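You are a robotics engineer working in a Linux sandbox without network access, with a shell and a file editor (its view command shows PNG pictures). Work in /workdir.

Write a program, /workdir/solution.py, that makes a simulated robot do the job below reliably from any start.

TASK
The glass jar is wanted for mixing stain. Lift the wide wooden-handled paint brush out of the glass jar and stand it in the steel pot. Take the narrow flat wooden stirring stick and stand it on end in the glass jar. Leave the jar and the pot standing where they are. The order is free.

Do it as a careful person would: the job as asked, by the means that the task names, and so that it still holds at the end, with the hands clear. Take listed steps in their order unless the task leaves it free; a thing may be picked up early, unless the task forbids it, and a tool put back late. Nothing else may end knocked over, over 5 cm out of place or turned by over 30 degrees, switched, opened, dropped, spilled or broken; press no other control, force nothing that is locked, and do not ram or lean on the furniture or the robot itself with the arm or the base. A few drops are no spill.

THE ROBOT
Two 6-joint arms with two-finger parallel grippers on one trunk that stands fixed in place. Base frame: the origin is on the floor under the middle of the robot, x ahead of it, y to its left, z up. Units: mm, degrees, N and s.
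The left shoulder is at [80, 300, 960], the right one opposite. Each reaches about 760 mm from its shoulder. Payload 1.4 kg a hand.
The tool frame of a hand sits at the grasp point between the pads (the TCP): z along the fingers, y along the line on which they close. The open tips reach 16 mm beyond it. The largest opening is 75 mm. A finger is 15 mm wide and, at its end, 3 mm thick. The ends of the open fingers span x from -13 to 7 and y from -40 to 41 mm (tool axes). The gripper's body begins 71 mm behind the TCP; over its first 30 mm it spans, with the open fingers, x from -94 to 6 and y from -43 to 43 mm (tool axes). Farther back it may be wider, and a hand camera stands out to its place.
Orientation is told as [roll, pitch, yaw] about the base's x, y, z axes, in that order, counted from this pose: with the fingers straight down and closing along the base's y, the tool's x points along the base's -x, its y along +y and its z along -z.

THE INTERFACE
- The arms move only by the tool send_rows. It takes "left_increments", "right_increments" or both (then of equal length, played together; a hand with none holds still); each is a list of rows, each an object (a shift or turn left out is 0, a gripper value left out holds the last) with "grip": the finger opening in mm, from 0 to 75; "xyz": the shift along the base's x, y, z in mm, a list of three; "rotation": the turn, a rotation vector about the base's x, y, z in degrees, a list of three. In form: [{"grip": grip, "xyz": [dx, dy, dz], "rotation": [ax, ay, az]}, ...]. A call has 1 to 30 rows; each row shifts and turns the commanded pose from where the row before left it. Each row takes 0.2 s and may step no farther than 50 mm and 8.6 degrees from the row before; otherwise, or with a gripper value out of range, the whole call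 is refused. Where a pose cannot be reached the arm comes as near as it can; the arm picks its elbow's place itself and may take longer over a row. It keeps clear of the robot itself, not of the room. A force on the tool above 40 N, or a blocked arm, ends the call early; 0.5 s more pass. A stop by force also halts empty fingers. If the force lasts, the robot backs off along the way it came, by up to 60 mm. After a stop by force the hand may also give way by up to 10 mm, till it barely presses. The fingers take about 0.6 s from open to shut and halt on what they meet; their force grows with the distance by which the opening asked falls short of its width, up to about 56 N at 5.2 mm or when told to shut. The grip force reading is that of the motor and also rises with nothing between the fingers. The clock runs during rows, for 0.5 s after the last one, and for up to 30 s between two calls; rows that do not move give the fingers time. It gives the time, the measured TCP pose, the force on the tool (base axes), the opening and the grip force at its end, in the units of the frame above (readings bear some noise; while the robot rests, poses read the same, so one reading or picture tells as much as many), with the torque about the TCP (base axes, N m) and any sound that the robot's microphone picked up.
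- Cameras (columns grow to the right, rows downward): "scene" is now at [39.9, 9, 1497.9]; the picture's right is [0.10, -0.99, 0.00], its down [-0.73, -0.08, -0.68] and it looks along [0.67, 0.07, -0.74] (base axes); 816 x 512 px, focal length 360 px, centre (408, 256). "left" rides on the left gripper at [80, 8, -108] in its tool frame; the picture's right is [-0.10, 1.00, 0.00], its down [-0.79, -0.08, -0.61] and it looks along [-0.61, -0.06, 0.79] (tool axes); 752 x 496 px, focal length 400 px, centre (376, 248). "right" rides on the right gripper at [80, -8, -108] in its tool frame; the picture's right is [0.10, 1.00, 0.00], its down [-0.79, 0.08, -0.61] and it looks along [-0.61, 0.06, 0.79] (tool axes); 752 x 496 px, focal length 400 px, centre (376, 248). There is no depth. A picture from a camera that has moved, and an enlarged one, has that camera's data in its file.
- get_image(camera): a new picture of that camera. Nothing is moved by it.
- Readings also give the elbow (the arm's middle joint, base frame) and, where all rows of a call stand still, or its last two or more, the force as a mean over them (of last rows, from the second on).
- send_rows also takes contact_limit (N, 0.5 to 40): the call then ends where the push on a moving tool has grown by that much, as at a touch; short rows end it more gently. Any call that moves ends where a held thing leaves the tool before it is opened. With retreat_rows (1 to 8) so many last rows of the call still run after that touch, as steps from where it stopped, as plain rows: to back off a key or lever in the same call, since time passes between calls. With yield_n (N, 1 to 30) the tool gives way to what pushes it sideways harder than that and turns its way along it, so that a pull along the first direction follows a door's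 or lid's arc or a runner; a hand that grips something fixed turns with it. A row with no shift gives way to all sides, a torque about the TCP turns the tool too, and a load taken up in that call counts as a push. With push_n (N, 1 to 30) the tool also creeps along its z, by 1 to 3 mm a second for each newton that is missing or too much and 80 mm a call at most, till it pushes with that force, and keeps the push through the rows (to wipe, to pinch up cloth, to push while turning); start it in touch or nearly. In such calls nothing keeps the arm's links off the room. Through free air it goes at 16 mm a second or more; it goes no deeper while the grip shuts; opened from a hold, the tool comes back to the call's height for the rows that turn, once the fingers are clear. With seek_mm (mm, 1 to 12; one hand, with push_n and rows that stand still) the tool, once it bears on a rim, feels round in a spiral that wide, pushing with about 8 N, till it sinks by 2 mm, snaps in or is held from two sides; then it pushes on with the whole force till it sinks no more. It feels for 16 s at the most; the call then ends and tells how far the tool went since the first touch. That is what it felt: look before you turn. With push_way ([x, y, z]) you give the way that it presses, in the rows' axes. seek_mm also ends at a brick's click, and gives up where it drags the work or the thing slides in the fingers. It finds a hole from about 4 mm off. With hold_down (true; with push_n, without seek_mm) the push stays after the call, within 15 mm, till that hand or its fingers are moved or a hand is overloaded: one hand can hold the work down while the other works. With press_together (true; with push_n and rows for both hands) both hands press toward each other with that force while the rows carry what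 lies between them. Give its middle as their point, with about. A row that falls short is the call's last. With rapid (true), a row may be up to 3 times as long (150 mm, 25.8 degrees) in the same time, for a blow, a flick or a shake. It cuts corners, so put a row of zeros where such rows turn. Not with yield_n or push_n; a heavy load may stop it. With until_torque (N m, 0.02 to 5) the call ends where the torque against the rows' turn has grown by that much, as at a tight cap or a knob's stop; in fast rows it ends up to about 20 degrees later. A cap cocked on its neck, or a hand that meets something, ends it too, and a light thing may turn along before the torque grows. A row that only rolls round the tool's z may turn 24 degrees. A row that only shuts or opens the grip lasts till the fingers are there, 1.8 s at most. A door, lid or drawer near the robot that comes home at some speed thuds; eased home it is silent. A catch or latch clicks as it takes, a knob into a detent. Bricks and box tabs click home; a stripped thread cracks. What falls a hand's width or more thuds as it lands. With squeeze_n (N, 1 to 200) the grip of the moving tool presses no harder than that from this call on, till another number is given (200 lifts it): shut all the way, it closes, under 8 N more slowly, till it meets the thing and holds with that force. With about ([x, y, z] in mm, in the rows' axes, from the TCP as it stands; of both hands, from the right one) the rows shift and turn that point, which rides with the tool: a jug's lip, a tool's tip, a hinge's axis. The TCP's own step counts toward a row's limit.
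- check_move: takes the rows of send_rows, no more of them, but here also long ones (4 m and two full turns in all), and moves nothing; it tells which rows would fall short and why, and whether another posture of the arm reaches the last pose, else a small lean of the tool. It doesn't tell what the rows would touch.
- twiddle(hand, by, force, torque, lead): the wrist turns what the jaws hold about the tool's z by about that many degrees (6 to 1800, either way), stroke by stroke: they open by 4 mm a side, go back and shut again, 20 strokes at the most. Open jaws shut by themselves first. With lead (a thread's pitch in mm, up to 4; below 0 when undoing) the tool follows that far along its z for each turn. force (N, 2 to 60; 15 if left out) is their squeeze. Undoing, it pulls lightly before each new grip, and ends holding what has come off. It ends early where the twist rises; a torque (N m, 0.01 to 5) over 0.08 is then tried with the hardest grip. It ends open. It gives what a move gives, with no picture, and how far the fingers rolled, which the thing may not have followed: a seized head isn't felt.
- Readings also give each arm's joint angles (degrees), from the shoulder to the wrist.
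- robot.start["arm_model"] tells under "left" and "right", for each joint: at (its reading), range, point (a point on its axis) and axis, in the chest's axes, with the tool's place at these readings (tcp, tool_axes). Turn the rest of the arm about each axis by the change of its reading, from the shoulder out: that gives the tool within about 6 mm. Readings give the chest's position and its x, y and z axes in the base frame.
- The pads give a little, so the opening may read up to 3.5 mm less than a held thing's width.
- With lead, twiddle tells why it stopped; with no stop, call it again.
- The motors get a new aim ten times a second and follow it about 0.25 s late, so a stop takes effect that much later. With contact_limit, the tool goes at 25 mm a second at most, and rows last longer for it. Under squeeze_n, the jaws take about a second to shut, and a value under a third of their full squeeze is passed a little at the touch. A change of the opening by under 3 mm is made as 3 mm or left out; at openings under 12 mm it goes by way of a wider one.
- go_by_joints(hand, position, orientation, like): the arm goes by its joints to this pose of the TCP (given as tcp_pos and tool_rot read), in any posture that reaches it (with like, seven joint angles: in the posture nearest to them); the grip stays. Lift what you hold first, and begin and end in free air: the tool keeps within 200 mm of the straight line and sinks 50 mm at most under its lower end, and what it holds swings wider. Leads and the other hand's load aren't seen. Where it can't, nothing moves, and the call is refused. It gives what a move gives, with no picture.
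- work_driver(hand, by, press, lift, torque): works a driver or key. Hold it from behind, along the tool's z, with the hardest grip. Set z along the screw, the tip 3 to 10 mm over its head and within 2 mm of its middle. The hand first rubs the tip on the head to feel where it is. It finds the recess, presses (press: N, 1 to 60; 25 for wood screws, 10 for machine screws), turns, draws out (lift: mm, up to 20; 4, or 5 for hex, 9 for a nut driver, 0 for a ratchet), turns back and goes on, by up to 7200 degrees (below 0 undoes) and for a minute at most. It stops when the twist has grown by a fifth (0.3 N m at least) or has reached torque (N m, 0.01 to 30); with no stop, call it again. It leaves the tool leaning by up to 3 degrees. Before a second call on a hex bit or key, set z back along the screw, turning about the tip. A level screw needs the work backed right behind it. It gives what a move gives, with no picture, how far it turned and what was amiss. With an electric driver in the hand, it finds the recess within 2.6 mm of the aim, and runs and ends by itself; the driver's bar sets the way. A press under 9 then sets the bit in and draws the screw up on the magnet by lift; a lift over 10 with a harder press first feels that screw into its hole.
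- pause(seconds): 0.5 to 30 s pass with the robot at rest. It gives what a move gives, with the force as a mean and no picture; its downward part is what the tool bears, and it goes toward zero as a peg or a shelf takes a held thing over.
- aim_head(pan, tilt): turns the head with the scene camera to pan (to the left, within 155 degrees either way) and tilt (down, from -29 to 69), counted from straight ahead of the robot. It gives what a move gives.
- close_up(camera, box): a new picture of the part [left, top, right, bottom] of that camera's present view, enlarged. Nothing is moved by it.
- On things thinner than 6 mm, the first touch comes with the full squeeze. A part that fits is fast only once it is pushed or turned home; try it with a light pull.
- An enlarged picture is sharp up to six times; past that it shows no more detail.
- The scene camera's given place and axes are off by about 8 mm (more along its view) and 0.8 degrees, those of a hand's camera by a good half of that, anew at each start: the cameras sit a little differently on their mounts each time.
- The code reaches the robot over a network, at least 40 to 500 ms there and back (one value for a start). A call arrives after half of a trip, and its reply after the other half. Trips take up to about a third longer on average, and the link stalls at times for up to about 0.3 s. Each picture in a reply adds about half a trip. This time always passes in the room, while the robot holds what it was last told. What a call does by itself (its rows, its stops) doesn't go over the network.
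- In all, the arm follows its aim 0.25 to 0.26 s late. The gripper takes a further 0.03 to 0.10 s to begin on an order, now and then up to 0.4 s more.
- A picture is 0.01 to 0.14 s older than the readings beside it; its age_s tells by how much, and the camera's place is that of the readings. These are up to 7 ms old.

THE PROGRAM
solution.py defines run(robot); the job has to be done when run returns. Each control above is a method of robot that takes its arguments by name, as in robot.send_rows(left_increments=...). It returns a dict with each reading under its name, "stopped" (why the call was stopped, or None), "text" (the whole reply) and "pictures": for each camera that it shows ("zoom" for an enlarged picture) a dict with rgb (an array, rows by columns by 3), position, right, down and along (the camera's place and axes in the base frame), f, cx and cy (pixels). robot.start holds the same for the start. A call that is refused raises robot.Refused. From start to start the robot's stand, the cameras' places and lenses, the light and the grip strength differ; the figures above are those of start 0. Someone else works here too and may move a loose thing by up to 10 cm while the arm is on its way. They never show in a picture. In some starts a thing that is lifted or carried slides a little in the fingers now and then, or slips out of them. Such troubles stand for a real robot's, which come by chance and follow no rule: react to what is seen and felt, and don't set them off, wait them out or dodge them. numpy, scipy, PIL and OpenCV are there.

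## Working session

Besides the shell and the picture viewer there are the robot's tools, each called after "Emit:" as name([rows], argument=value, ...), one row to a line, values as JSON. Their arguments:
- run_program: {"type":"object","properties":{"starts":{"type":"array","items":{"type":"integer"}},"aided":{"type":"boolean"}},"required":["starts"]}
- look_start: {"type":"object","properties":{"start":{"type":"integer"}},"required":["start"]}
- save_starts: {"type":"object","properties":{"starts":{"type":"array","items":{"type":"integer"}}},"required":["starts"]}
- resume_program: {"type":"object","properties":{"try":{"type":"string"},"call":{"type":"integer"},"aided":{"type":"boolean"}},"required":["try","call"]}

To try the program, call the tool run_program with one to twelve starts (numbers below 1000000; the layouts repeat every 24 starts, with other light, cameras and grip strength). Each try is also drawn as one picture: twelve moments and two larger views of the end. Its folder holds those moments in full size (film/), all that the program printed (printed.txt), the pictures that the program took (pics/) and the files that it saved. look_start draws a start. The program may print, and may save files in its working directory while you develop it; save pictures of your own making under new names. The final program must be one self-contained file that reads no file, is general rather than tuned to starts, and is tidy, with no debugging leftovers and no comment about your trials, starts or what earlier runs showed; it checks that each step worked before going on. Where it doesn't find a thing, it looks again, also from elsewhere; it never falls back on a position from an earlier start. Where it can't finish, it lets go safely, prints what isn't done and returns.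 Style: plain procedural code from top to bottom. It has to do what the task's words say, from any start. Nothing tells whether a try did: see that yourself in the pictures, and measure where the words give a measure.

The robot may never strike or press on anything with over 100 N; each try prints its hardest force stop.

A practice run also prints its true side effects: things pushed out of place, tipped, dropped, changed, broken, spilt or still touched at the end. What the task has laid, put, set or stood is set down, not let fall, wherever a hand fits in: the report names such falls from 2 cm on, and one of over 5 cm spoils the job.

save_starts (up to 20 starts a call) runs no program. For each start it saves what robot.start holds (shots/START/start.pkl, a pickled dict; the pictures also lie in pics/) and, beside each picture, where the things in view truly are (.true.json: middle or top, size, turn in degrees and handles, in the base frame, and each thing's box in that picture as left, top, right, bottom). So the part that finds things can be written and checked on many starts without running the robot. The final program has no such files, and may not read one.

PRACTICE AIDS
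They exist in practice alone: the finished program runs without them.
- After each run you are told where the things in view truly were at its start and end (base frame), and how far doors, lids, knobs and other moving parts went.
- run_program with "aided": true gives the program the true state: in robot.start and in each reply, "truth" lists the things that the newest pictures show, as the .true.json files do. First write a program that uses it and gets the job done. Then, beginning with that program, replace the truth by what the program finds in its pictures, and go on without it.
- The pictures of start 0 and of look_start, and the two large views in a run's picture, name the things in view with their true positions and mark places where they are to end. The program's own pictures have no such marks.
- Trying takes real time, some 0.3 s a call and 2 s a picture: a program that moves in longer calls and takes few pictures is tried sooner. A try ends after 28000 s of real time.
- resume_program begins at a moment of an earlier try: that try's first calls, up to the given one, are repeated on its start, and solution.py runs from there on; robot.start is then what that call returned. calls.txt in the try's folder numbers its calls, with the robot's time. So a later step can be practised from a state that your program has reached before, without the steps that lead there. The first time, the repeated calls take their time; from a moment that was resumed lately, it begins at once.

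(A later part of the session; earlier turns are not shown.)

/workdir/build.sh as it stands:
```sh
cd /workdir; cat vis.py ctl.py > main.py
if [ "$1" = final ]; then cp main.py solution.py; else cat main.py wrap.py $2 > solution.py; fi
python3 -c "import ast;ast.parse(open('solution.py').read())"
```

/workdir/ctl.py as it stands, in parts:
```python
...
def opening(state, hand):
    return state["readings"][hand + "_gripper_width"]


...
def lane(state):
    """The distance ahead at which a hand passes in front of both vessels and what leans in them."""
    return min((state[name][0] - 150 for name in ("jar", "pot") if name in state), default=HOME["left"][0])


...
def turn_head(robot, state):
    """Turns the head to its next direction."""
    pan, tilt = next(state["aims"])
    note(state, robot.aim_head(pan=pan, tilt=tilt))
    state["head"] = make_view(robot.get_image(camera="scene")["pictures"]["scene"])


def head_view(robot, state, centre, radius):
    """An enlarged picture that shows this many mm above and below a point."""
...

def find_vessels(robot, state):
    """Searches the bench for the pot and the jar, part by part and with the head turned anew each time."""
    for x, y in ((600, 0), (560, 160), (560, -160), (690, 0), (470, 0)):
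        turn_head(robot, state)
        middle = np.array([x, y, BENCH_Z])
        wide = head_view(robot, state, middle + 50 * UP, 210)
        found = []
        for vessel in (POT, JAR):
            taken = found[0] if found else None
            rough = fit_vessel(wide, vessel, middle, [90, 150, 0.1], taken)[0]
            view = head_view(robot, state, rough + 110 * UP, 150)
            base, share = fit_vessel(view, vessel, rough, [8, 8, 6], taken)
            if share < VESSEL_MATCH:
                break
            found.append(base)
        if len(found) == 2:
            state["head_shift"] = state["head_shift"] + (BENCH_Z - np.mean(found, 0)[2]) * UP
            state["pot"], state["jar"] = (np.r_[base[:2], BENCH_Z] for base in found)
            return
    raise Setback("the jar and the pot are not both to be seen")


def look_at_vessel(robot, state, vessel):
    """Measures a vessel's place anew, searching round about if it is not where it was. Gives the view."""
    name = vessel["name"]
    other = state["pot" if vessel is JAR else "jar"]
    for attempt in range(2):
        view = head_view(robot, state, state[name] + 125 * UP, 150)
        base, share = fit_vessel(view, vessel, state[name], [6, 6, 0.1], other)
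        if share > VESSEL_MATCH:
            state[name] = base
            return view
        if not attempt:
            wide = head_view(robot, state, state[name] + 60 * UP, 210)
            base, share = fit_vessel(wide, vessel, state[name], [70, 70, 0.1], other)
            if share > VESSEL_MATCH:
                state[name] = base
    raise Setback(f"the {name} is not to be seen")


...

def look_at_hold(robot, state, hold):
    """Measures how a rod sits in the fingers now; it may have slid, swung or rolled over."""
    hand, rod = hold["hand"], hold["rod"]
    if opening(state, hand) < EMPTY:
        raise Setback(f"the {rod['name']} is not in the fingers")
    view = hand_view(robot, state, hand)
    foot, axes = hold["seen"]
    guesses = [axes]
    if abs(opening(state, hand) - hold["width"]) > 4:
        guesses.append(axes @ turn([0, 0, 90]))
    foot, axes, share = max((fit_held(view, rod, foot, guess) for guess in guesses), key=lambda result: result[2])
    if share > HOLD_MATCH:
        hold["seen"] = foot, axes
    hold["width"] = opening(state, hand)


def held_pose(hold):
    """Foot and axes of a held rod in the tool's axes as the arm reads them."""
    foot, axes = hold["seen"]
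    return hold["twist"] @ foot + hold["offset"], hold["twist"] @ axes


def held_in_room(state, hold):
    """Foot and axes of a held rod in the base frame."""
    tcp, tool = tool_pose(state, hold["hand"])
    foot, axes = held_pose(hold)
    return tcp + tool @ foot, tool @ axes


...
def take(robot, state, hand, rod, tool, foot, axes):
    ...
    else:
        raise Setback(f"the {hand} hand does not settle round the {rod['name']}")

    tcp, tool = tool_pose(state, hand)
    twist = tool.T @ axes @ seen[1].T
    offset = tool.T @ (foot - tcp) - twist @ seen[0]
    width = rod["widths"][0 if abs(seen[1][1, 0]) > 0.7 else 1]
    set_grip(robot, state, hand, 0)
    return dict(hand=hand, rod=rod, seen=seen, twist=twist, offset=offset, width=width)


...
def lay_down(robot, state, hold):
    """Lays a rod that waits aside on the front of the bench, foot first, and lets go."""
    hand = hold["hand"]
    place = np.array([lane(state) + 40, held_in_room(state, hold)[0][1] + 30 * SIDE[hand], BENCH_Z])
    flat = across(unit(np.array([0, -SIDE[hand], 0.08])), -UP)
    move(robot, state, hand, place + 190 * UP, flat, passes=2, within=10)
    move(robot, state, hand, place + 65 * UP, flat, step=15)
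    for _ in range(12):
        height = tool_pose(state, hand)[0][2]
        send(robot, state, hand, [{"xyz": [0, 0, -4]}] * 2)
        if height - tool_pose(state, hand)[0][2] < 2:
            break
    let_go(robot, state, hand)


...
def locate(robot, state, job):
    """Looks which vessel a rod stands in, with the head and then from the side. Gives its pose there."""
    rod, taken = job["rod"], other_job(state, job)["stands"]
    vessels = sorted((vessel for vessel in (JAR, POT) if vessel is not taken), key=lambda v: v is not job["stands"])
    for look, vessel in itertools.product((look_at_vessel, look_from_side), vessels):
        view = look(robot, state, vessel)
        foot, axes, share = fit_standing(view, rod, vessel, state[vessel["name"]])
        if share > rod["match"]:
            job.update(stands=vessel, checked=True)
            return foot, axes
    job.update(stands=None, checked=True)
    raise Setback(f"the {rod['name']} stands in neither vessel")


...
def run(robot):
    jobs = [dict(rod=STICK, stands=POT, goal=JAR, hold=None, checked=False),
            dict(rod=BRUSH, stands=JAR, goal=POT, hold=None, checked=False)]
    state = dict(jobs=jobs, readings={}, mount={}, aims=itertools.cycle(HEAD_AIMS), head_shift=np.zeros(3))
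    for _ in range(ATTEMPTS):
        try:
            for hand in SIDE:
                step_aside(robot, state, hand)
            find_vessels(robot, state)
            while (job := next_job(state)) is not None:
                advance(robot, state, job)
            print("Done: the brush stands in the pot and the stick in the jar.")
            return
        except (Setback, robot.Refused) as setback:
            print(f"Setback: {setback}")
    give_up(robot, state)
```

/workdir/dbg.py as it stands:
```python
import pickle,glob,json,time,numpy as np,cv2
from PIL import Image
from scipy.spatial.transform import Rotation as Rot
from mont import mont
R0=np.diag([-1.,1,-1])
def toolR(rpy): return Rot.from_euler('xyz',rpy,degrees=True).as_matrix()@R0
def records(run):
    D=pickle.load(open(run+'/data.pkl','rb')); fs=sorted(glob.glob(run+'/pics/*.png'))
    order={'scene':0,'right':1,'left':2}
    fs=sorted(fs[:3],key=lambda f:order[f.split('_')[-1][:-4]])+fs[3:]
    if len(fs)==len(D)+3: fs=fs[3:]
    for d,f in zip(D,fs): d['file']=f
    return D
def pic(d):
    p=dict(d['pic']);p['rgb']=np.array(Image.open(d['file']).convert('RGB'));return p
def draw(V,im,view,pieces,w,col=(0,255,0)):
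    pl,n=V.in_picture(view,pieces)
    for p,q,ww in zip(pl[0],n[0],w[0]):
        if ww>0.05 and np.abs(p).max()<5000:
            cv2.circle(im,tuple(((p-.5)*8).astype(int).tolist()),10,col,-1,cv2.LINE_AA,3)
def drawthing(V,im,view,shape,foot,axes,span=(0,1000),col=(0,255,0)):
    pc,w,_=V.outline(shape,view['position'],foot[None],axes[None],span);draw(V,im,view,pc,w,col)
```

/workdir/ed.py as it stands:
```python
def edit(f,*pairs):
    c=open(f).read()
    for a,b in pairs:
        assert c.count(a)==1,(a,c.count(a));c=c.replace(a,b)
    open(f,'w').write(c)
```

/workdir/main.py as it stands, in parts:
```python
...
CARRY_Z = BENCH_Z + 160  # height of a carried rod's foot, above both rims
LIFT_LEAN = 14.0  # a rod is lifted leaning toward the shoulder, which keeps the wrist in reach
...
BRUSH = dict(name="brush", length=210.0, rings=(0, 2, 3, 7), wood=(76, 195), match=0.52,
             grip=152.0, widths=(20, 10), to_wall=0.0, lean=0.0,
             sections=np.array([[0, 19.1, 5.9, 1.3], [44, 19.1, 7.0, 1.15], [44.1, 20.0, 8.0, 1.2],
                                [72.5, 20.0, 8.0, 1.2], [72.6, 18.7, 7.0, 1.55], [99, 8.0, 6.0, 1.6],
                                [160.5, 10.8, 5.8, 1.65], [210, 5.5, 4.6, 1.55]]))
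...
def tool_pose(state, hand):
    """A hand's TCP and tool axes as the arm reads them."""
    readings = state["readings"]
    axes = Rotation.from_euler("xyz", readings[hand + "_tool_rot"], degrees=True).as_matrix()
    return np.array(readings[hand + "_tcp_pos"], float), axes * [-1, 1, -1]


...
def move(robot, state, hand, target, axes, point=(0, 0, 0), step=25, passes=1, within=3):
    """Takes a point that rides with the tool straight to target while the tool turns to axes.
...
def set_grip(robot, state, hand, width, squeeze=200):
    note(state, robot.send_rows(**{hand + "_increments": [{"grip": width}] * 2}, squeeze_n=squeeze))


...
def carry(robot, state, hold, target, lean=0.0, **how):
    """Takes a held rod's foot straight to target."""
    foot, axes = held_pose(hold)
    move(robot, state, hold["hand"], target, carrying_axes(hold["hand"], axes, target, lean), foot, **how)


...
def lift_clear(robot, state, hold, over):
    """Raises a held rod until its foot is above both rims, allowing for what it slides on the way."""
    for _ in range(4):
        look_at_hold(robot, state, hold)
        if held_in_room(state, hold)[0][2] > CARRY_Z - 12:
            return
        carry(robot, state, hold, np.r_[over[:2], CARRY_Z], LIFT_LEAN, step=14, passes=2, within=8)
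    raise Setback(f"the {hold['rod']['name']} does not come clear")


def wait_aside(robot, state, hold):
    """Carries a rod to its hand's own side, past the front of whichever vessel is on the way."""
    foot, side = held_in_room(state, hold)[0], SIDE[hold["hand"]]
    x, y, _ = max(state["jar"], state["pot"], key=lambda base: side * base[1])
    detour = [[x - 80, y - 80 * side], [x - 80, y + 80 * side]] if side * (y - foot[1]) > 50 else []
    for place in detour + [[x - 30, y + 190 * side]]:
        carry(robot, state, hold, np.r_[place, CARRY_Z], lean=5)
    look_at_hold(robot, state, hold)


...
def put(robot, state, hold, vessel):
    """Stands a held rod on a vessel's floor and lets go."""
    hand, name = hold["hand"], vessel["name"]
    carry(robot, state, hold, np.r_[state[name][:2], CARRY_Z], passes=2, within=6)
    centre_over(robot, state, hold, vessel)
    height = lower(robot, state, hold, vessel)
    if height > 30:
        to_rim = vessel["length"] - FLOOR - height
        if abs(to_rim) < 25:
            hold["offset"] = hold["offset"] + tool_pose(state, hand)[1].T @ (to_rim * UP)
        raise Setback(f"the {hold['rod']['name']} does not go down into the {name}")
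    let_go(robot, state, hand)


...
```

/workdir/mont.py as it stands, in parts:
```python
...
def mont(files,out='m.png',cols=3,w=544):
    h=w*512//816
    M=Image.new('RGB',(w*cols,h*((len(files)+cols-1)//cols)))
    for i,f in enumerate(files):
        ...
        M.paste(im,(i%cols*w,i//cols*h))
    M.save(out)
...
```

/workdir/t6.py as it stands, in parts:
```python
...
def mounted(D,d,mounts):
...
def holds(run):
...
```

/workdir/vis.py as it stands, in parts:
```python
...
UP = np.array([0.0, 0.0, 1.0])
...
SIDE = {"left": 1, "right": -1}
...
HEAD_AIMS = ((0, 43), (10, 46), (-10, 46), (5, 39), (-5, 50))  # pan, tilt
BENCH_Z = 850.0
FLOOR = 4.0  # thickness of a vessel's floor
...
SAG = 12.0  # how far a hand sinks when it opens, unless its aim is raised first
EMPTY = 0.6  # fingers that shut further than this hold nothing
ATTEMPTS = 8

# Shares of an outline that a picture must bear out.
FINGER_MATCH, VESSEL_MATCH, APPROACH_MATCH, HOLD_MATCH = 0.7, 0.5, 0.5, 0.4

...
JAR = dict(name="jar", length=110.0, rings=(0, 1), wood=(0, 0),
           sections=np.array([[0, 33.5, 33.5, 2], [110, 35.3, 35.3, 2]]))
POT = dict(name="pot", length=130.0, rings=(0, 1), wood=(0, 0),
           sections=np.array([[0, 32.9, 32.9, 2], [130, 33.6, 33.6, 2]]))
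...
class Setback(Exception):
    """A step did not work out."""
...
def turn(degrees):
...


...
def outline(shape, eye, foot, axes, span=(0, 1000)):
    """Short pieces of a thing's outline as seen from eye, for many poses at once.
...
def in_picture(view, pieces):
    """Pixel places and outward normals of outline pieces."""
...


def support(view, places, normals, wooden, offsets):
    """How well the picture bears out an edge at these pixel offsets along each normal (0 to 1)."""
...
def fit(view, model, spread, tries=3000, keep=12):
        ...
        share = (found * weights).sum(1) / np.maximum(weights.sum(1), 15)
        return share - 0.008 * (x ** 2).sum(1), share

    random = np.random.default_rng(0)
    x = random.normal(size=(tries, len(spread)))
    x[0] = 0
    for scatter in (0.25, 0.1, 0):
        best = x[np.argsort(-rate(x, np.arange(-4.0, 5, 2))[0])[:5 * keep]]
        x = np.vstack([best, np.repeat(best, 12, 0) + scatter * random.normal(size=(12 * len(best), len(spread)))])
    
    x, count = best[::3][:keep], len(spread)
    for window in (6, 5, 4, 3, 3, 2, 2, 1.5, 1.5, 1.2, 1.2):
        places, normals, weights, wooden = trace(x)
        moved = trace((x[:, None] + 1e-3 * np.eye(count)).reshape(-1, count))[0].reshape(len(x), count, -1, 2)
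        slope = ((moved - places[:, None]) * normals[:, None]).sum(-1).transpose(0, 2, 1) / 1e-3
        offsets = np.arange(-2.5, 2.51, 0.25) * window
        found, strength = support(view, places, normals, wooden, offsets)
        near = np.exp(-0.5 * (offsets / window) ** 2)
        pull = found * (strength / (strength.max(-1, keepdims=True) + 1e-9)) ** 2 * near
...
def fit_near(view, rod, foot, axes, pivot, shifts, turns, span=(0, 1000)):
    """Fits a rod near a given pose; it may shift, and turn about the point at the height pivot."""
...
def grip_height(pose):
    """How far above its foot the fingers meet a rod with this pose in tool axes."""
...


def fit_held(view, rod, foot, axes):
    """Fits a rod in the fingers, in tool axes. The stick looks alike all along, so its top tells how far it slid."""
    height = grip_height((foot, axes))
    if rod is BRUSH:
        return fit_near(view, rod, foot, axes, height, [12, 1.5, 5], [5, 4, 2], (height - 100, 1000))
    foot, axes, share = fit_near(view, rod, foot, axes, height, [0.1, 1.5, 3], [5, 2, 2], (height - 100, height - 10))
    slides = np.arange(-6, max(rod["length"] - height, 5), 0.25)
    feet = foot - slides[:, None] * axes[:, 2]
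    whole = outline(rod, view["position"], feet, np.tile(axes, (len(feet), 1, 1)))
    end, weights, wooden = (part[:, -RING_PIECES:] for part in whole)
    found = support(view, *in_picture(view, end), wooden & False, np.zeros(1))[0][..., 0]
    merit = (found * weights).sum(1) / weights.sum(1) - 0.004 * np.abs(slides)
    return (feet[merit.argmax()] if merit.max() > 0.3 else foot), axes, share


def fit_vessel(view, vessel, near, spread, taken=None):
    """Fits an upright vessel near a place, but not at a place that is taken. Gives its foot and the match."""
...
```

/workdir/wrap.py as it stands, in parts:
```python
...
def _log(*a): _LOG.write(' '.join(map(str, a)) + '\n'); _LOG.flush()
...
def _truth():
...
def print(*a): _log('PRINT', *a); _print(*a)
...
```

```bash
cd /workdir && cp ctl.py ctl_v3.py && cp vis.py vis_v3.py && python3 - <<'E'
from ed import edit
edit('vis.py',
("FINGER_MATCH, VESSEL_MATCH, APPROACH_MATCH, HOLD_MATCH = 0.7, 0.5, 0.5, 0.4",
 "FINGER_MATCH, VESSEL_MATCH, APPROACH_MATCH, HOLD_MATCH, SURE_MATCH = 0.7, 0.56, 0.5, 0.6, 0.75"),
("EMPTY = 0.6  # fingers that shut further than this hold nothing\n",
 "EMPTY = 0.6  # fingers that shut further than this hold nothing\nSTRAY = 125.0  # how far from its last place a vessel is sought\n"),
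("        return fit_near(view, rod, foot, axes, height, [12, 1.5, 5], [5, 4, 2], (height - 100, 1000))",
 "        return fit_near(view, rod, foot, axes, height, [12, 1.5, 6], [8, 4, 2], (height - 100, 1000))"),
("    return (feet[merit.argmax()] if merit.max() > 0.3 else foot), axes, share",
 "    return feet[merit.argmax()], axes, share * (merit.max() > 0.3)"),
("len(spread)))])\n    \n","len(spread)))])\n\n"),
)
edit('ctl.py',
('''    name = vessel["name"]
    other = state["pot" if vessel is JAR else "jar"]
    for attempt in range(2):
        view = head_view(robot, state, state[name] + 125 * UP, 150)
        base, share = fit_vessel(view, vessel, state[name], [6, 6, 0.1], other)
        if share > VESSEL_MATCH:
            state[name] = base
            return view
        if not attempt:
            wide = head_view(robot, state, state[name] + 60 * UP, 210)
            base, share = fit_vessel(wide, vessel, state[name], [70, 70, 0.1], other)
            if share > VESSEL_MATCH:
                state[name] = base
    raise Setback(f"the {name} is not to be seen")
''','''    name = vessel["name"]
    near, other = state[name], state["pot" if vessel is JAR else "jar"]
    for search in (False, True):
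        if search:
            near = fit_vessel(head_view(robot, state, near + 60 * UP, 210), vessel, near, [60, 60, 0.1], other)[0]
        view = head_view(robot, state, near + 125 * UP, 150)
        base, share = fit_vessel(view, vessel, near, [6, 6, 0.1], other)
        if share > VESSEL_MATCH and np.linalg.norm(base - state[name]) < STRAY:
            state[name] = base
            return view
    raise Setback(f"the {name} is not to be seen")
'''),
('''    """Measures how a rod sits in the fingers now; it may have slid, swung or rolled over."""
''','''    """Measures how a rod sits in the fingers now; it may have slid, swung or rolled over.

    If the picture does not tell, the hold's doubt is how far it may have slid at most.
    """
'''),
('''    foot, axes = hold["seen"]
    guesses = [axes]
    if abs(opening(state, hand) - hold["width"]) > 4:
        guesses.append(axes @ turn([0, 0, 90]))
    foot, axes, share = max((fit_held(view, rod, foot, guess) for guess in guesses), key=lambda result: result[2])
    if share > HOLD_MATCH:
        hold["seen"] = foot, axes
    hold["width"] = opening(state, hand)
''','''    foot, axes = hold["seen"]
    over_floor = held_in_room(state, hold)[0][2] + hold["doubt"] - BENCH_Z - FLOOR
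    room = max(min(rod["length"] - grip_height(hold["seen"]), over_floor), 1)
    fits = [fit_held(view, rod, foot, axes)]
    if fits[0][2] < SURE_MATCH or abs(opening(state, hand) - hold["width"]) > 4:
        for slide, roll in itertools.product(np.arange(0, room, 24), (0, 45, 90, 135)):
            fits.append(fit_held(view, rod, foot - slide * axes[:, 2], axes @ turn([0, 0, roll])))
    foot, axes, share = max(fits, key=lambda result: result[2])
    if share > HOLD_MATCH:
        hold.update(seen=(foot, axes), doubt=0, width=opening(state, hand))
    else:
        hold.update(doubt=room)
'''),
('''    """Foot and axes of a held rod in the tool's axes as the arm reads them."""
    foot, axes = hold["seen"]
    return hold["twist"] @ foot + hold["offset"], hold["twist"] @ axes
''','''    """Foot and axes of a held rod in the tool's axes as the arm reads them, with the foot as low as it may be."""
    foot, axes = hold["seen"]
    return hold["twist"] @ (foot - hold["doubt"] * axes[:, 2]) + hold["offset"], hold["twist"] @ axes
'''),
("seen=seen, twist=twist, offset=offset, width=width)","seen=seen, doubt=0, twist=twist, offset=offset, width=width)"),
('''        look_at_hold(robot, state, hold)
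        view = look_at_vessel(robot, state, vessel)
''','''        look_at_hold(robot, state, hold)
        if hold["doubt"]:
            raise Setback(f"the {hold['hand']} hand's camera does not find the held {rod['name']}")
        view = look_at_vessel(robot, state, vessel)
'''),
('''    place = np.array([lane(state) + 40, held_in_room(state, hold)[0][1] + 30 * SIDE[hand], BENCH_Z])
''','''    front = (state["jar"][0] + state["pot"][0]) / 2 - 105
    place = np.array([front, held_in_room(state, hold)[0][1] + 30 * SIDE[hand], BENCH_Z])
'''),
('''            job.update(stands=vessel, checked=True)
''','''            job.update(stands=vessel, checked=True)
            state["vessels_known"] = True
'''),
('''    state = dict(jobs=jobs, readings={}, mount={}, aims=itertools.cycle(HEAD_AIMS), head_shift=np.zeros(3))
''','''    state = dict(jobs=jobs, readings={}, mount={}, vessels_known=False,
                 aims=itertools.cycle(HEAD_AIMS), head_shift=np.zeros(3))
'''),
('''            find_vessels(robot, state)
            while''','''            if state["vessels_known"]:
                turn_head(robot, state)
                for vessel in (JAR, POT):
                    look_at_vessel(robot, state, vessel)
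            else:
                find_vessels(robot, state)
            while'''),
)
E
sh build.sh dev
cat > t7.py <<'E'
# stick top merit statistics
import sys
from t6 import *
for run in sorted(glob.glob('runs/01[79]_start*')+glob.glob('runs/020_start*'))[int(sys.argv[1])::2]:
    D,mounts,out=holds(run);o=[]
    for k,s,l in out:
        if 'stick' in l:
            m=re.search(r'grip (\d+) at (\[.*?\]) axis (\[.*?\])',l);h=int(m[1]);at=np.array(eval(m[2]),float);ax=np.radians(eval(m[3]))
            a=np.array([[0,0,-1.],[1,0,0],[0,-1,0]]);a=V.turn(np.degrees([0,ax[1],-ax[0]]))@a
            view=mounted(D,D[k],mounts);rod=V.STICK;height=195;foot=at-height*a[:,2]
            foot,axes,share=V.fit_near(view, rod, foot, a, height, [0.1, 1.5, 3], [5, 2, 2], (height - 100, height - 10))
            slides = np.arange(-6, max(rod["length"] - height, 5), 0.25)
            feet = foot - slides[:, None] * axes[:, 2]
            whole = V.outline(rod, view["position"], feet, np.tile(axes, (len(feet), 1, 1)))
            end, weights, wooden = (part[:, -V.RING_PIECES:] for part in whole)
            found = V.support(view, *V.in_picture(view, end), wooden & False, np.zeros(1))[0][..., 0]
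            raw=(found * weights).sum(1) / weights.sum(1);merit = raw - 0.004 * np.abs(slides);i=merit.argmax()
            far=np.abs(slides-slides[i])>8;j=np.where(far,raw,0).argmax()
            o.append(f"{slides[i]:.0f}:{raw[i]:.2f}/{slides[j]:.0f}:{raw[j]:.2f}")
    print(run[5:],' '.join(o))
E
python3 t7.py 0 & python3 t7.py 1 > o.txt; wait; cat o.txt
```

```text
017_start40 -2:0.98/40:0.15 2:0.94/23:0.15 -2:0.95/54:0.10 1:0.92/17:0.10 1:0.93/27:0.16
017_start42 -1:0.99/50:0.19 2:0.95/21:0.12 -2:0.98/18:0.10 -1:0.97/13:0.09 -0:0.96/17:0.09
017_start44 2:0.99/50:0.16 5:0.92/18:0.18 2:0.98/55:0.28 6:0.89/21:0.41 6:0.88/20:0.35
017_start46 0:0.99/46:0.13 4:0.97/50:0.17 2:0.97/18:0.14 6:0.96/49:0.15 7:0.95/52:0.19
017_start48 3:0.99/54:0.22 6:0.98/18:0.20 1:0.99/54:0.18 6:0.98/52:0.16 8:0.98/50:0.18 10:0.98/21:0.25
017_start50 -3:0.99/50:0.14 1:0.97/42:0.18 -1:0.98/53:0.25 -1:0.97/22:0.09 0:0.98/36:0.14
019_start2 -2:0.99/41:0.09 2:0.93/22:0.15 -2:0.98/49:0.13 0:0.94/53:0.19 0:0.95/13:0.15
019_start28 -2:0.99/53:0.16 1:0.96/20:0.25 -2:0.98/55:0.23 2:0.94/20:0.34
019_start45 -3:0.98/10:0.16 -1:0.84/48:0.11 -4:0.93/54:0.12 -1:0.77/15:0.09 -2:0.80/16:0.12
019_start50 0:0.99/43:0.14 2:0.97/22:0.16 0:0.99/50:0.13 2:0.97/34:0.12 2:0.96/16:0.13
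020_start34 -1:0.99/45:0.13 0:0.95/43:0.12 -2:0.98/54:0.16 1:0.97/55:0.16 2:0.97/54:0.15 -3:0.99/25:0.11 -2:0.98/8:0.14 -4:0.98/53:0.40 -4:0.98/53:0.45 -6:0.96/52:0.14 -6:0.45/14:0.14 -6:0.94/26:0.17 -6:0.98/14:0.15 -6:0.96/54:0.15 -6:0.31/53:0.16 -6:0.97/54:0.15 -6:0.95/54:0.16 4:0.98/24:0.21 2:0.97/54:0.14 7:0.97/28:0.21 7:0.97/27:0.21 -1:0.97/26:0.12 -5:0.98/54:0.14 -0:0.97/26:0.16 -1:0.97/26:0.15 -4:0.96/27:0.15 -6:0.95/41:0.13 -4:0.95/55:0.20 -4:0.96/26:0.20 -2:0.96/27:0.22 -6:0.98/55:0.17 -2:0.97/27:0.24 -4:0.97/24:0.22 -1:0.97/26:0.27 -4:0.97/25:0.15 -2:0.97/26:0.16 -2:0.97/28:0.19 -5:0.97/52:0.14 -6:0.38/52:0.15 -2:0.96/54:0.21 -3:0.96/53:0.17 -5:0.98/54:0.20 -6:0.98/16:0.13 -4:0.98/55:0.21 -4:0.98/55:0.17 -6:0.97/54:0.27 -6:0.96/51:0.14 -4:0.97/25:0.11 -3:0.96/26:0.22
020_start45 -1:0.98/53:0.14 -1:0.87/51:0.15 -3:0.94/49:0.13 0:0.82/24:0.19 -0:0.81/22:0.17 -6:0.25/27:0.24 -5:0.99/34:0.21 -6:0.93/39:0.28 -2:0.92/45:0.17 -3:0.96/48:0.12 -2:0.92/19:0.19 -5:0.90/55:0.25 -2:0.96/41:0.14 -2:0.91/24:0.12 1:0.91/48:0.14 2:0.95/51:0.14 3:0.88/24:0.19 -6:0.20/55:0.15 -6:0.81/50:0.10 -4:0.92/44:0.12 -5:0.92/26:0.18 -4:0.94/54:0.13 -2:0.97/47:0.15 -4:0.95/28:0.26 -0:0.90/50:0.13 -1:0.93/50:0.15 0:0.86/20:0.16 -2:0.91/44:0.10 -2:0.93/15:0.15 -1:0.89/22:0.19 -4:0.92/48:0.30 -1:0.94/43:0.16 -3:0.90/24:0.15 -1:0.91/54:0.19 -4:0.95/54:0.23 -4:0.95/20:0.16 -6:0.92/26:0.14 -2:0.92/48:0.14 -1:0.93/50:0.21 -3:0.90/24:0.20
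020_start51 -1:0.99/51:0.18 4:0.96/40:0.23 -2:0.97/54:0.21 4:0.95/23:0.20 5:0.89/48:0.23 -4:0.97/21:0.16 -6:0.97/12:0.13 -2:0.93/24:0.22 -2:0.93/24:0.22 -2:0.94/23:0.20 -6:0.97/49:0.20 -0:0.93/24:0.21 1:0.94/25:0.21 -2:0.96/55:0.11 -4:0.98/48:0.20 -0:0.94/54:0.15 2:0.94/28:0.24 -2:0.96/52:0.17 -6:0.97/52:0.19 -0:0.94/24:0.16 0:0.93/26:0.18 -5:0.96/24:0.09 -6:0.24/34:0.16 -4:0.94/19:0.16 -4:0.92/25:0.17 -0:0.96/26:0.19 -2:0.98/23:0.20 -0:0.94/27:0.24 0:0.93/48:0.21 -1:0.96/41:0.16 -3:0.97/25:0.12 -0:0.94/27:0.18 -1:0.94/27:0.19 -0:0.90/50:0.21 -4:0.97/53:0.18 0:0.93/26:0.21 1:0.93/26:0.15 -2:0.95/25:0.14 -4:0.97/52:0.22 -0:0.93/25:0.17 -0:0.95/52:0.17 0:0.95/22:0.14 -2:0.96/51:0.22 2:0.92/26:0.14 4:0.92/48:0.12 1:0.96/46:0.17 -2:0.97/50:0.21 1:0.93/25:0.16
017_start41 0:0.98/47:0.17 2:0.86/18:0.24 1:0.90/55:0.11 1:0.51/20:0.18 2:0.46/20:0.17 2:0.49/20:0.16
017_start43 -3:0.98/29:0.15 1:0.84/50:0.16 -6:0.92/42:0.15 -1:0.89/24:0.19
017_start45 -0:0.98/27:0.14 0:0.86/53:0.18 -1:0.95/55:0.20 -1:0.85/18:0.13 1:0.84/26:0.12
017_start47 0:0.98/18:0.19 2:0.94/22:0.29 -6:0.97/3:0.07 2:0.96/23:0.24 4:0.95/22:0.19
017_start49 -5:0.98/22:0.13 -4:0.94/22:0.25 2:0.06/36:0.12 5:0.06/41:0.10 1:0.02/44:0.14 -5:0.91/16:0.26 -5:0.91/17:0.13
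017_start51 -0:0.99/40:0.15 1:0.96/50:0.25 -3:0.97/53:0.14 -3:0.97/53:0.10 -3:0.98/49:0.17 3:0.95/24:0.14 4:0.91/25:0.18
019_start26 1:0.99/50:0.11 7:0.97/54:0.22 4:0.98/50:0.10 8:0.97/54:0.15 9:0.97/23:0.13
019_start40 -4:0.98/39:0.20 -2:0.95/52:0.26 -5:0.94/48:0.13 -5:0.90/24:0.13 -4:0.92/24:0.17
019_start48 0:0.99/43:0.16 4:0.98/30:0.25 -1:0.98/50:0.15 4:0.98/24:0.28 4:0.98/52:0.18
019_start51 -0:0.99/48:0.20 1:0.95/22:0.29 -4:0.97/47:0.13 2:0.95/22:0.19 3:0.94/24:0.17
020_start41 1:0.96/47:0.19 2:0.86/26:0.14 2:0.88/55:0.09 0:0.76/54:0.14 0:0.57/20:0.22 -4:0.91/54:0.13 -6:0.77/39:0.12 -6:0.81/55:0.20 -6:0.64/54:0.15 -4:0.92/25:0.17 -3:0.88/53:0.15 -6:0.90/25:0.28 -6:0.91/23:0.15 -6:0.80/51:0.19 -6:0.87/24:0.17 -6:0.31/24:0.17 -3:0.91/27:0.20 -6:0.94/24:0.18 -5:0.87/25:0.25 -5:0.88/26:0.21 -2:0.92/50:0.18 -2:0.92/54:0.15 -3:0.90/27:0.19 -3:0.90/21:0.13 -5:0.90/54:0.18 -3:0.89/51:0.13 -6:0.91/24:0.28 -6:0.90/24:0.31 -6:0.88/24:0.31 -4:0.92/53:0.18 -5:0.94/50:0.10 -5:0.91/52:0.13 -5:0.90/55:0.23 -4:0.90/53:0.13 -5:0.87/17:0.15 -6:0.85/54:0.17 -6:0.89/25:0.19 -3:0.90/55:0.14 -4:0.75/48:0.12 -5:0.90/24:0.31 -4:0.90/26:0.24 -4:0.73/26:0.08 -4:0.85/16:0.09 -2:0.84/18:0.14 -4:0.92/54:0.14 -5:0.93/55:0.16 -6:0.91/55:0.19
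020_start48 1:0.99/43:0.13 6:0.97/24:0.20 1:0.99/54:0.17 6:0.98/22:0.31 7:0.98/23:0.28 0:0.96/15:0.18 -1:0.99/34:0.18 2:0.97/19:0.11 4:0.96/20:0.15 2:0.97/53:0.16 1:0.97/35:0.17 4:0.96/22:0.20 4:0.98/46:0.13 1:0.99/54:0.19 4:0.97/19:0.17 -2:0.98/54:0.15 -2:0.99/43:0.13 0:0.98/21:0.17 3:0.98/22:0.14 0:0.99/49:0.15 2:0.97/53:0.14 2:0.98/26:0.17 -1:0.99/26:0.20 3:0.97/23:0.09 0:0.98/42:0.12 -1:0.98/46:0.19 1:0.97/22:0.17 3:0.98/20:0.16 2:0.98/46:0.18 5:0.97/22:0.16 2:0.97/55:0.16 1:0.99/46:0.19 4:0.98/21:0.11 0:0.98/53:0.14 2:0.98/43:0.12 4:0.97/17:0.16 1:0.99/48:0.16 0:0.99/44:0.18 4:0.98/18:0.14 4:0.98/20:0.19
```

```bash
cd /workdir && grep -n "fit_held\|HOLD stick" runs/017_start49/log.txt | cut -c1-170; cat > t8.py <<'E'
from t6 import *
ims=[]
for run,idx in (('017_start49',(1,2,3,5)),('017_start41',(3,4))):
    D,mounts,out=holds('runs/'+run);o=[x for x in out if 'stick' in x[2]]
    for i in idx: ims.append(pic(D[o[i][0]])['rgb'])
mont(ims,cols=3,w=600)
E
python3 t8.py
```

```text
23:   fit11 pic13 advance>fetch>lift_clear>look_at_hold>look_at_hold>fit_held>fit_near>fit_thing [-0.0, -0.1, 1.0, 0.0, -0.2, -0.3] 0.82 (0.2s)
24:   HOLD stick grip 190 at [0, -1, -6] axis [0, 0] w 21.8 footz 856 |  brush [550, 80, 959] y-90 t0 f854 stick [525, -82, 976] y-88 t15 f855 [550, 80] [550, -80]
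27:   fit12 pic14 advance>fetch>lift_clear>look_at_hold>look_at_hold>fit_held>fit_near>fit_thing [0.0, 0.5, -1.0, -0.1, 0.4, -0.4] 0.92 (0.3s)
28:   HOLD stick grip 190 at [0, -1, -7] axis [1, 0] w 21.8 footz 1008 |  brush [550, 80, 959] y-90 t0 f854 stick [523, -56, 1128] y-125 t12 f1005 [550, 80] [550, -80]
32:   fit13 pic15 advance>wait_aside>look_at_hold>look_at_hold>fit_held>fit_near>fit_thing [0.0, -0.5, 0.9, 0.2, 0.6, 0.4] 0.99 (0.2s)
33:   HOLD stick grip 189 at [0, -1, -6] axis [0, 1] w 21.8 footz 1005 |  brush [550, 80, 959] y-90 t0 f854 stick [498, 266, 1132] y-92 t4 f1007 [550, 80] [550, -80]
55:   fit21 pic22 advance>fetch>lift_clear>look_at_hold>look_at_hold>fit_held>fit_near>fit_thing [2.7, 1.3, -0.9, 0.0, 0.7, 0.0] 0.86 (0.9s)
59:   fit22 pic23 regroup>lift_clear>look_at_hold>look_at_hold>fit_held>fit_near>fit_thing [0.0, -0.2, 0.8, 0.1, 0.5, -0.0] 0.99 (0.4s)
60:   HOLD stick grip 187 at [0, -1, -5] axis [0, 1] w 21.8 footz 1008 |  brush [535, 68, 959] y-55 t4 f854 stick [498, 268, 1133] y-91 t4 f1008 [550, 80] [550, -80]
62:   fit23 pic24 regroup>wait_aside>look_at_hold>look_at_hold>fit_held>fit_near>fit_thing [0.0, -0.1, 0.5, 0.0, 0.2, 0.0] 0.99 (0.4s)
63:   HOLD stick grip 186 at [0, -1, -5] axis [0, 2] w 21.8 footz 1014 |  brush [535, 68, 959] y-55 t4 f854 stick [503, 269, 1137] y-91 t6 f1012 [550, 80] [550, -80]
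85:   fit33 pic33 advance>fetch>lift_clear>look_at_hold>look_at_hold>fit_held>fit_near>fit_thing [0.4, -0.5, -0.9, -1.1, 0.4, 0.2] 0.92 (0.5s)
89:   fit34 pic34 advance>fetch>lift_clear>look_at_hold>look_at_hold>fit_held>fit_near>fit_thing [-0.0, 0.0, -0.0, -0.5, 0.0, -0.0] 0.89 (0.5s)
93:   fit35 pic35 advance>put>centre_over>centre_over>look_at_hold>look_at_hold>fit_held>fit_near>fit_thing [-0.0, -0.1, -0.6, 0.0, 0.5, -0.2] 0.93 (0.4s)
98:   fit38 pic37 advance>put>centre_over>centre_over>look_at_hold>look_at_hold>fit_held>fit_near>fit_thing [0.2, 0.0, -0.2, 0.1, -0.0, -0.0] 0.94 (0.5s)
134:   fit43 pic40 advance>put>centre_over>centre_over>look_at_hold>look_at_hold>fit_held>fit_near>fit_thing [-0.0, 0.4, -1.9, -0.2, -0.2, -0.1] 0.97 (0.2s)
135:   HOLD stick grip 188 at [0, -1, -6] axis [0, 1] w 21.8 footz 1008 |  brush [532, -86, 958] y-71 t11 f853 stick [550, 88, 1134] y-111 t1 f1009 [550, 79] [550, -80]
139:   fit46 pic42 advance>put>centre_over>centre_over>look_at_hold>look_at_hold>fit_held>fit_near>fit_thing [-0.0, 0.1, -0.6, -0.1, -0.4, -0.0] 0.95 (0.2s)
140:   HOLD stick grip 190 at [0, -1, -7] axis [0, 1] w 21.8 footz 1006 |  brush [532, -86, 958] y-71 t11 f853 stick [548, 78, 1133] y-112 t0 f1008 [550, 79] [550, -80]
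```

View /workdir/m.png

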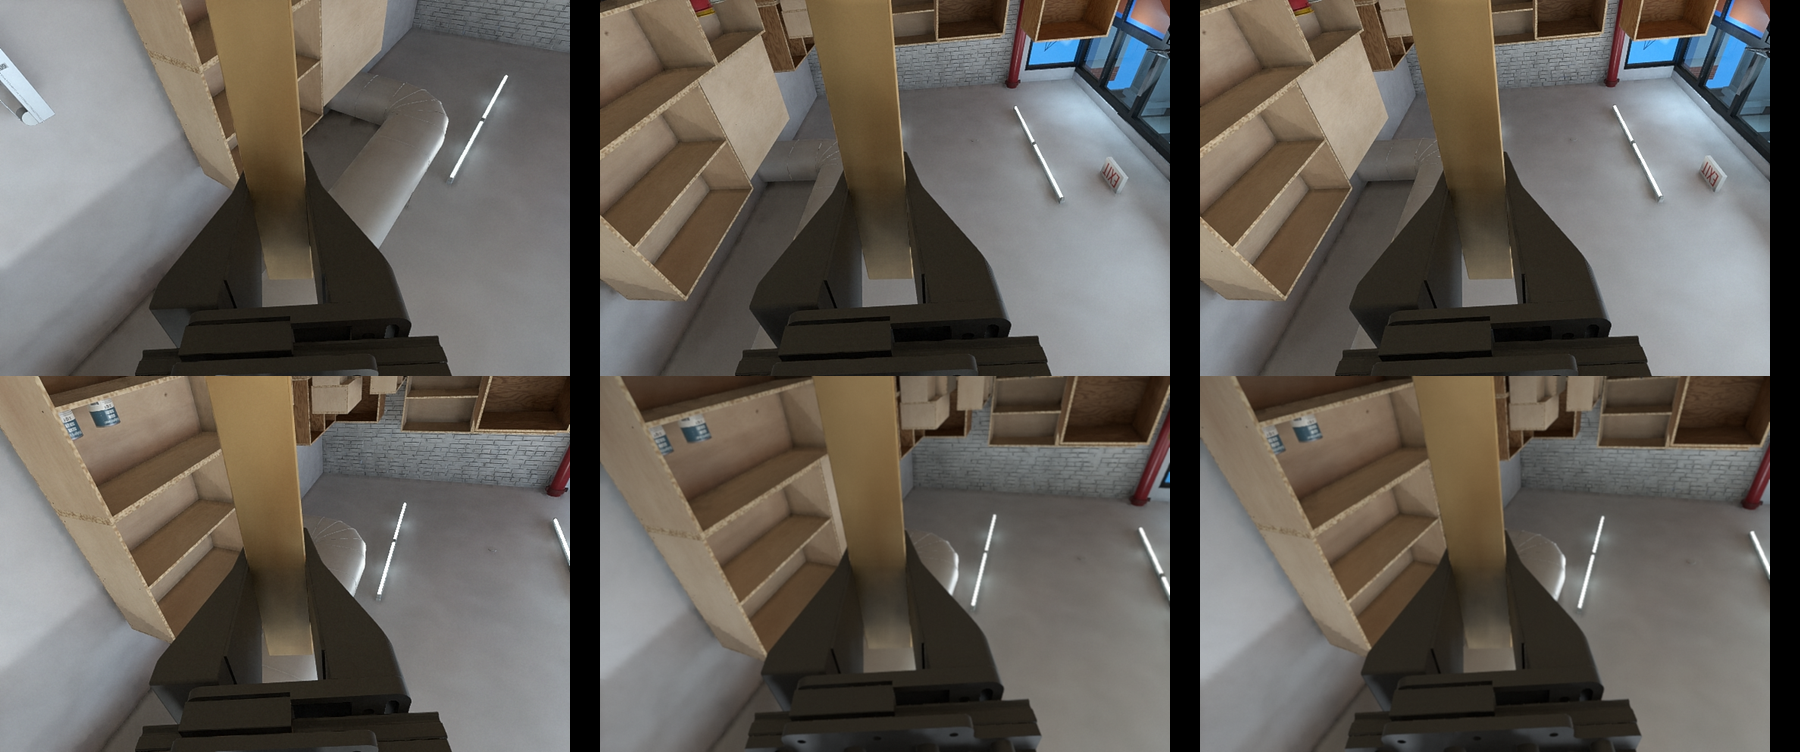

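```bash
cd /workdir && python3 - <<'E'
from ed import edit
edit('vis.py',
("slides = np.arange(-6, max","slides = np.arange(-10, max"),
)
edit('ctl.py',
('''    over_floor = held_in_room(state, hold)[0][2] + hold["doubt"] - BENCH_Z - FLOOR
''','''    over_floor = held_in_room(state, hold)[0][2] - BENCH_Z - FLOOR
'''),
('''        for slide, roll in itertools.product(np.arange(0, room, 24), (0, 45, 90, 135)):
''','''        slides = np.arange(0, room, 24) if rod is BRUSH else [0]
        for slide, roll in itertools.product(slides, (0, 45, 90, 135)):
'''),
('''    If the picture does not tell, the hold's doubt is how far it may have slid at most.
''','''    If the picture does not tell, the rod is to be carried higher by as much as it can have slid.
'''),
('''        hold.update(seen=(foot, axes), doubt=0, width=opening(state, hand))
    else:
        hold.update(doubt=room)
''','''        hold.update(seen=(foot, axes), width=opening(state, hand), carry_z=CARRY_Z)
    else:
        hold.update(carry_z=CARRY_Z + room)
'''),
('''    """Foot and axes of a held rod in the tool's axes as the arm reads them, with the foot as low as it may be."""
    foot, axes = hold["seen"]
    return hold["twist"] @ (foot - hold["doubt"] * axes[:, 2]) + hold["offset"], hold["twist"] @ axes
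''','''    """Foot and axes of a held rod in the tool's axes as the arm reads them."""
    foot, axes = hold["seen"]
    return hold["twist"] @ foot + hold["offset"], hold["twist"] @ axes
'''),
("seen=seen, doubt=0, twist=twist, offset=offset, width=width)","seen=seen, twist=twist, offset=offset, width=width, carry_z=CARRY_Z)"),
('''        if hold["doubt"]:
            raise Setback(f"the {hold['hand']} hand's camera does not find the held {rod['name']}")
''',''),
('''[0][2] > CARRY_Z - 12:
            return
        carry(robot, state, hold, np.r_[over[:2], CARRY_Z], LIFT_LEAN''','''[0][2] > hold["carry_z"] - 12:
            return
        carry(robot, state, hold, np.r_[over[:2], hold["carry_z"]], LIFT_LEAN'''),
("np.r_[place, CARRY_Z], lean=5)",'np.r_[place, hold["carry_z"]], lean=5)'),
("np.r_[state[name][:2], CARRY_Z], passes=2, within=6)",'np.r_[state[name][:2], hold["carry_z"]], passes=2, within=6)'),
)
E
cat > hook_slide.py <<'E'

# lets a rod slide by regripping it higher while it still stands, unknown to the program
_R = np.random.default_rng(int(time.time())); _SLIDE = {'brush': _R.uniform(40, 56), 'stick': _R.uniform(25, 50)}
_lift_clear = lift_clear
def lift_clear(robot, state, hold, over):
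    n = hold['rod']['name']; hand = hold['hand']
    if _SLIDE[n] > 0 and held_in_room(state, hold)[0][2] < 880:
        d = _SLIDE[n]; _SLIDE[n] = 0
        look_at_hold(robot, state, hold)
        tcp, tool = tool_pose(state, hand); axis = held_in_room(state, hold)[1][:, 2]
        set_grip(robot, state, hand, 27)
        move(robot, state, hand, tcp + d * axis, tool, step=8, passes=3, within=2)
        set_grip(robot, state, hand, 0)
        _log('SLID', n, round(d), _truth())
        carry(robot, state, hold, np.r_[over[:2], CARRY_Z], LIFT_LEAN, step=14, passes=2, within=8)
    _lift_clear(robot, state, hold, over)
E
sh build.sh dev hook_slide.py; grep -n "CARRY_Z" main.py
```

```text
26:CARRY_Z = BENCH_Z + 160  # height of a carried rod's foot, above both rims
537:        hold.update(seen=(foot, axes), width=opening(state, hand), carry_z=CARRY_Z)
539:        hold.update(carry_z=CARRY_Z + room)
582:    clear = np.r_[state[vessel["name"]][:2], CARRY_Z]
640:    return dict(hand=hand, rod=rod, seen=seen, twist=twist, offset=offset, width=width, carry_z=CARRY_Z)
```

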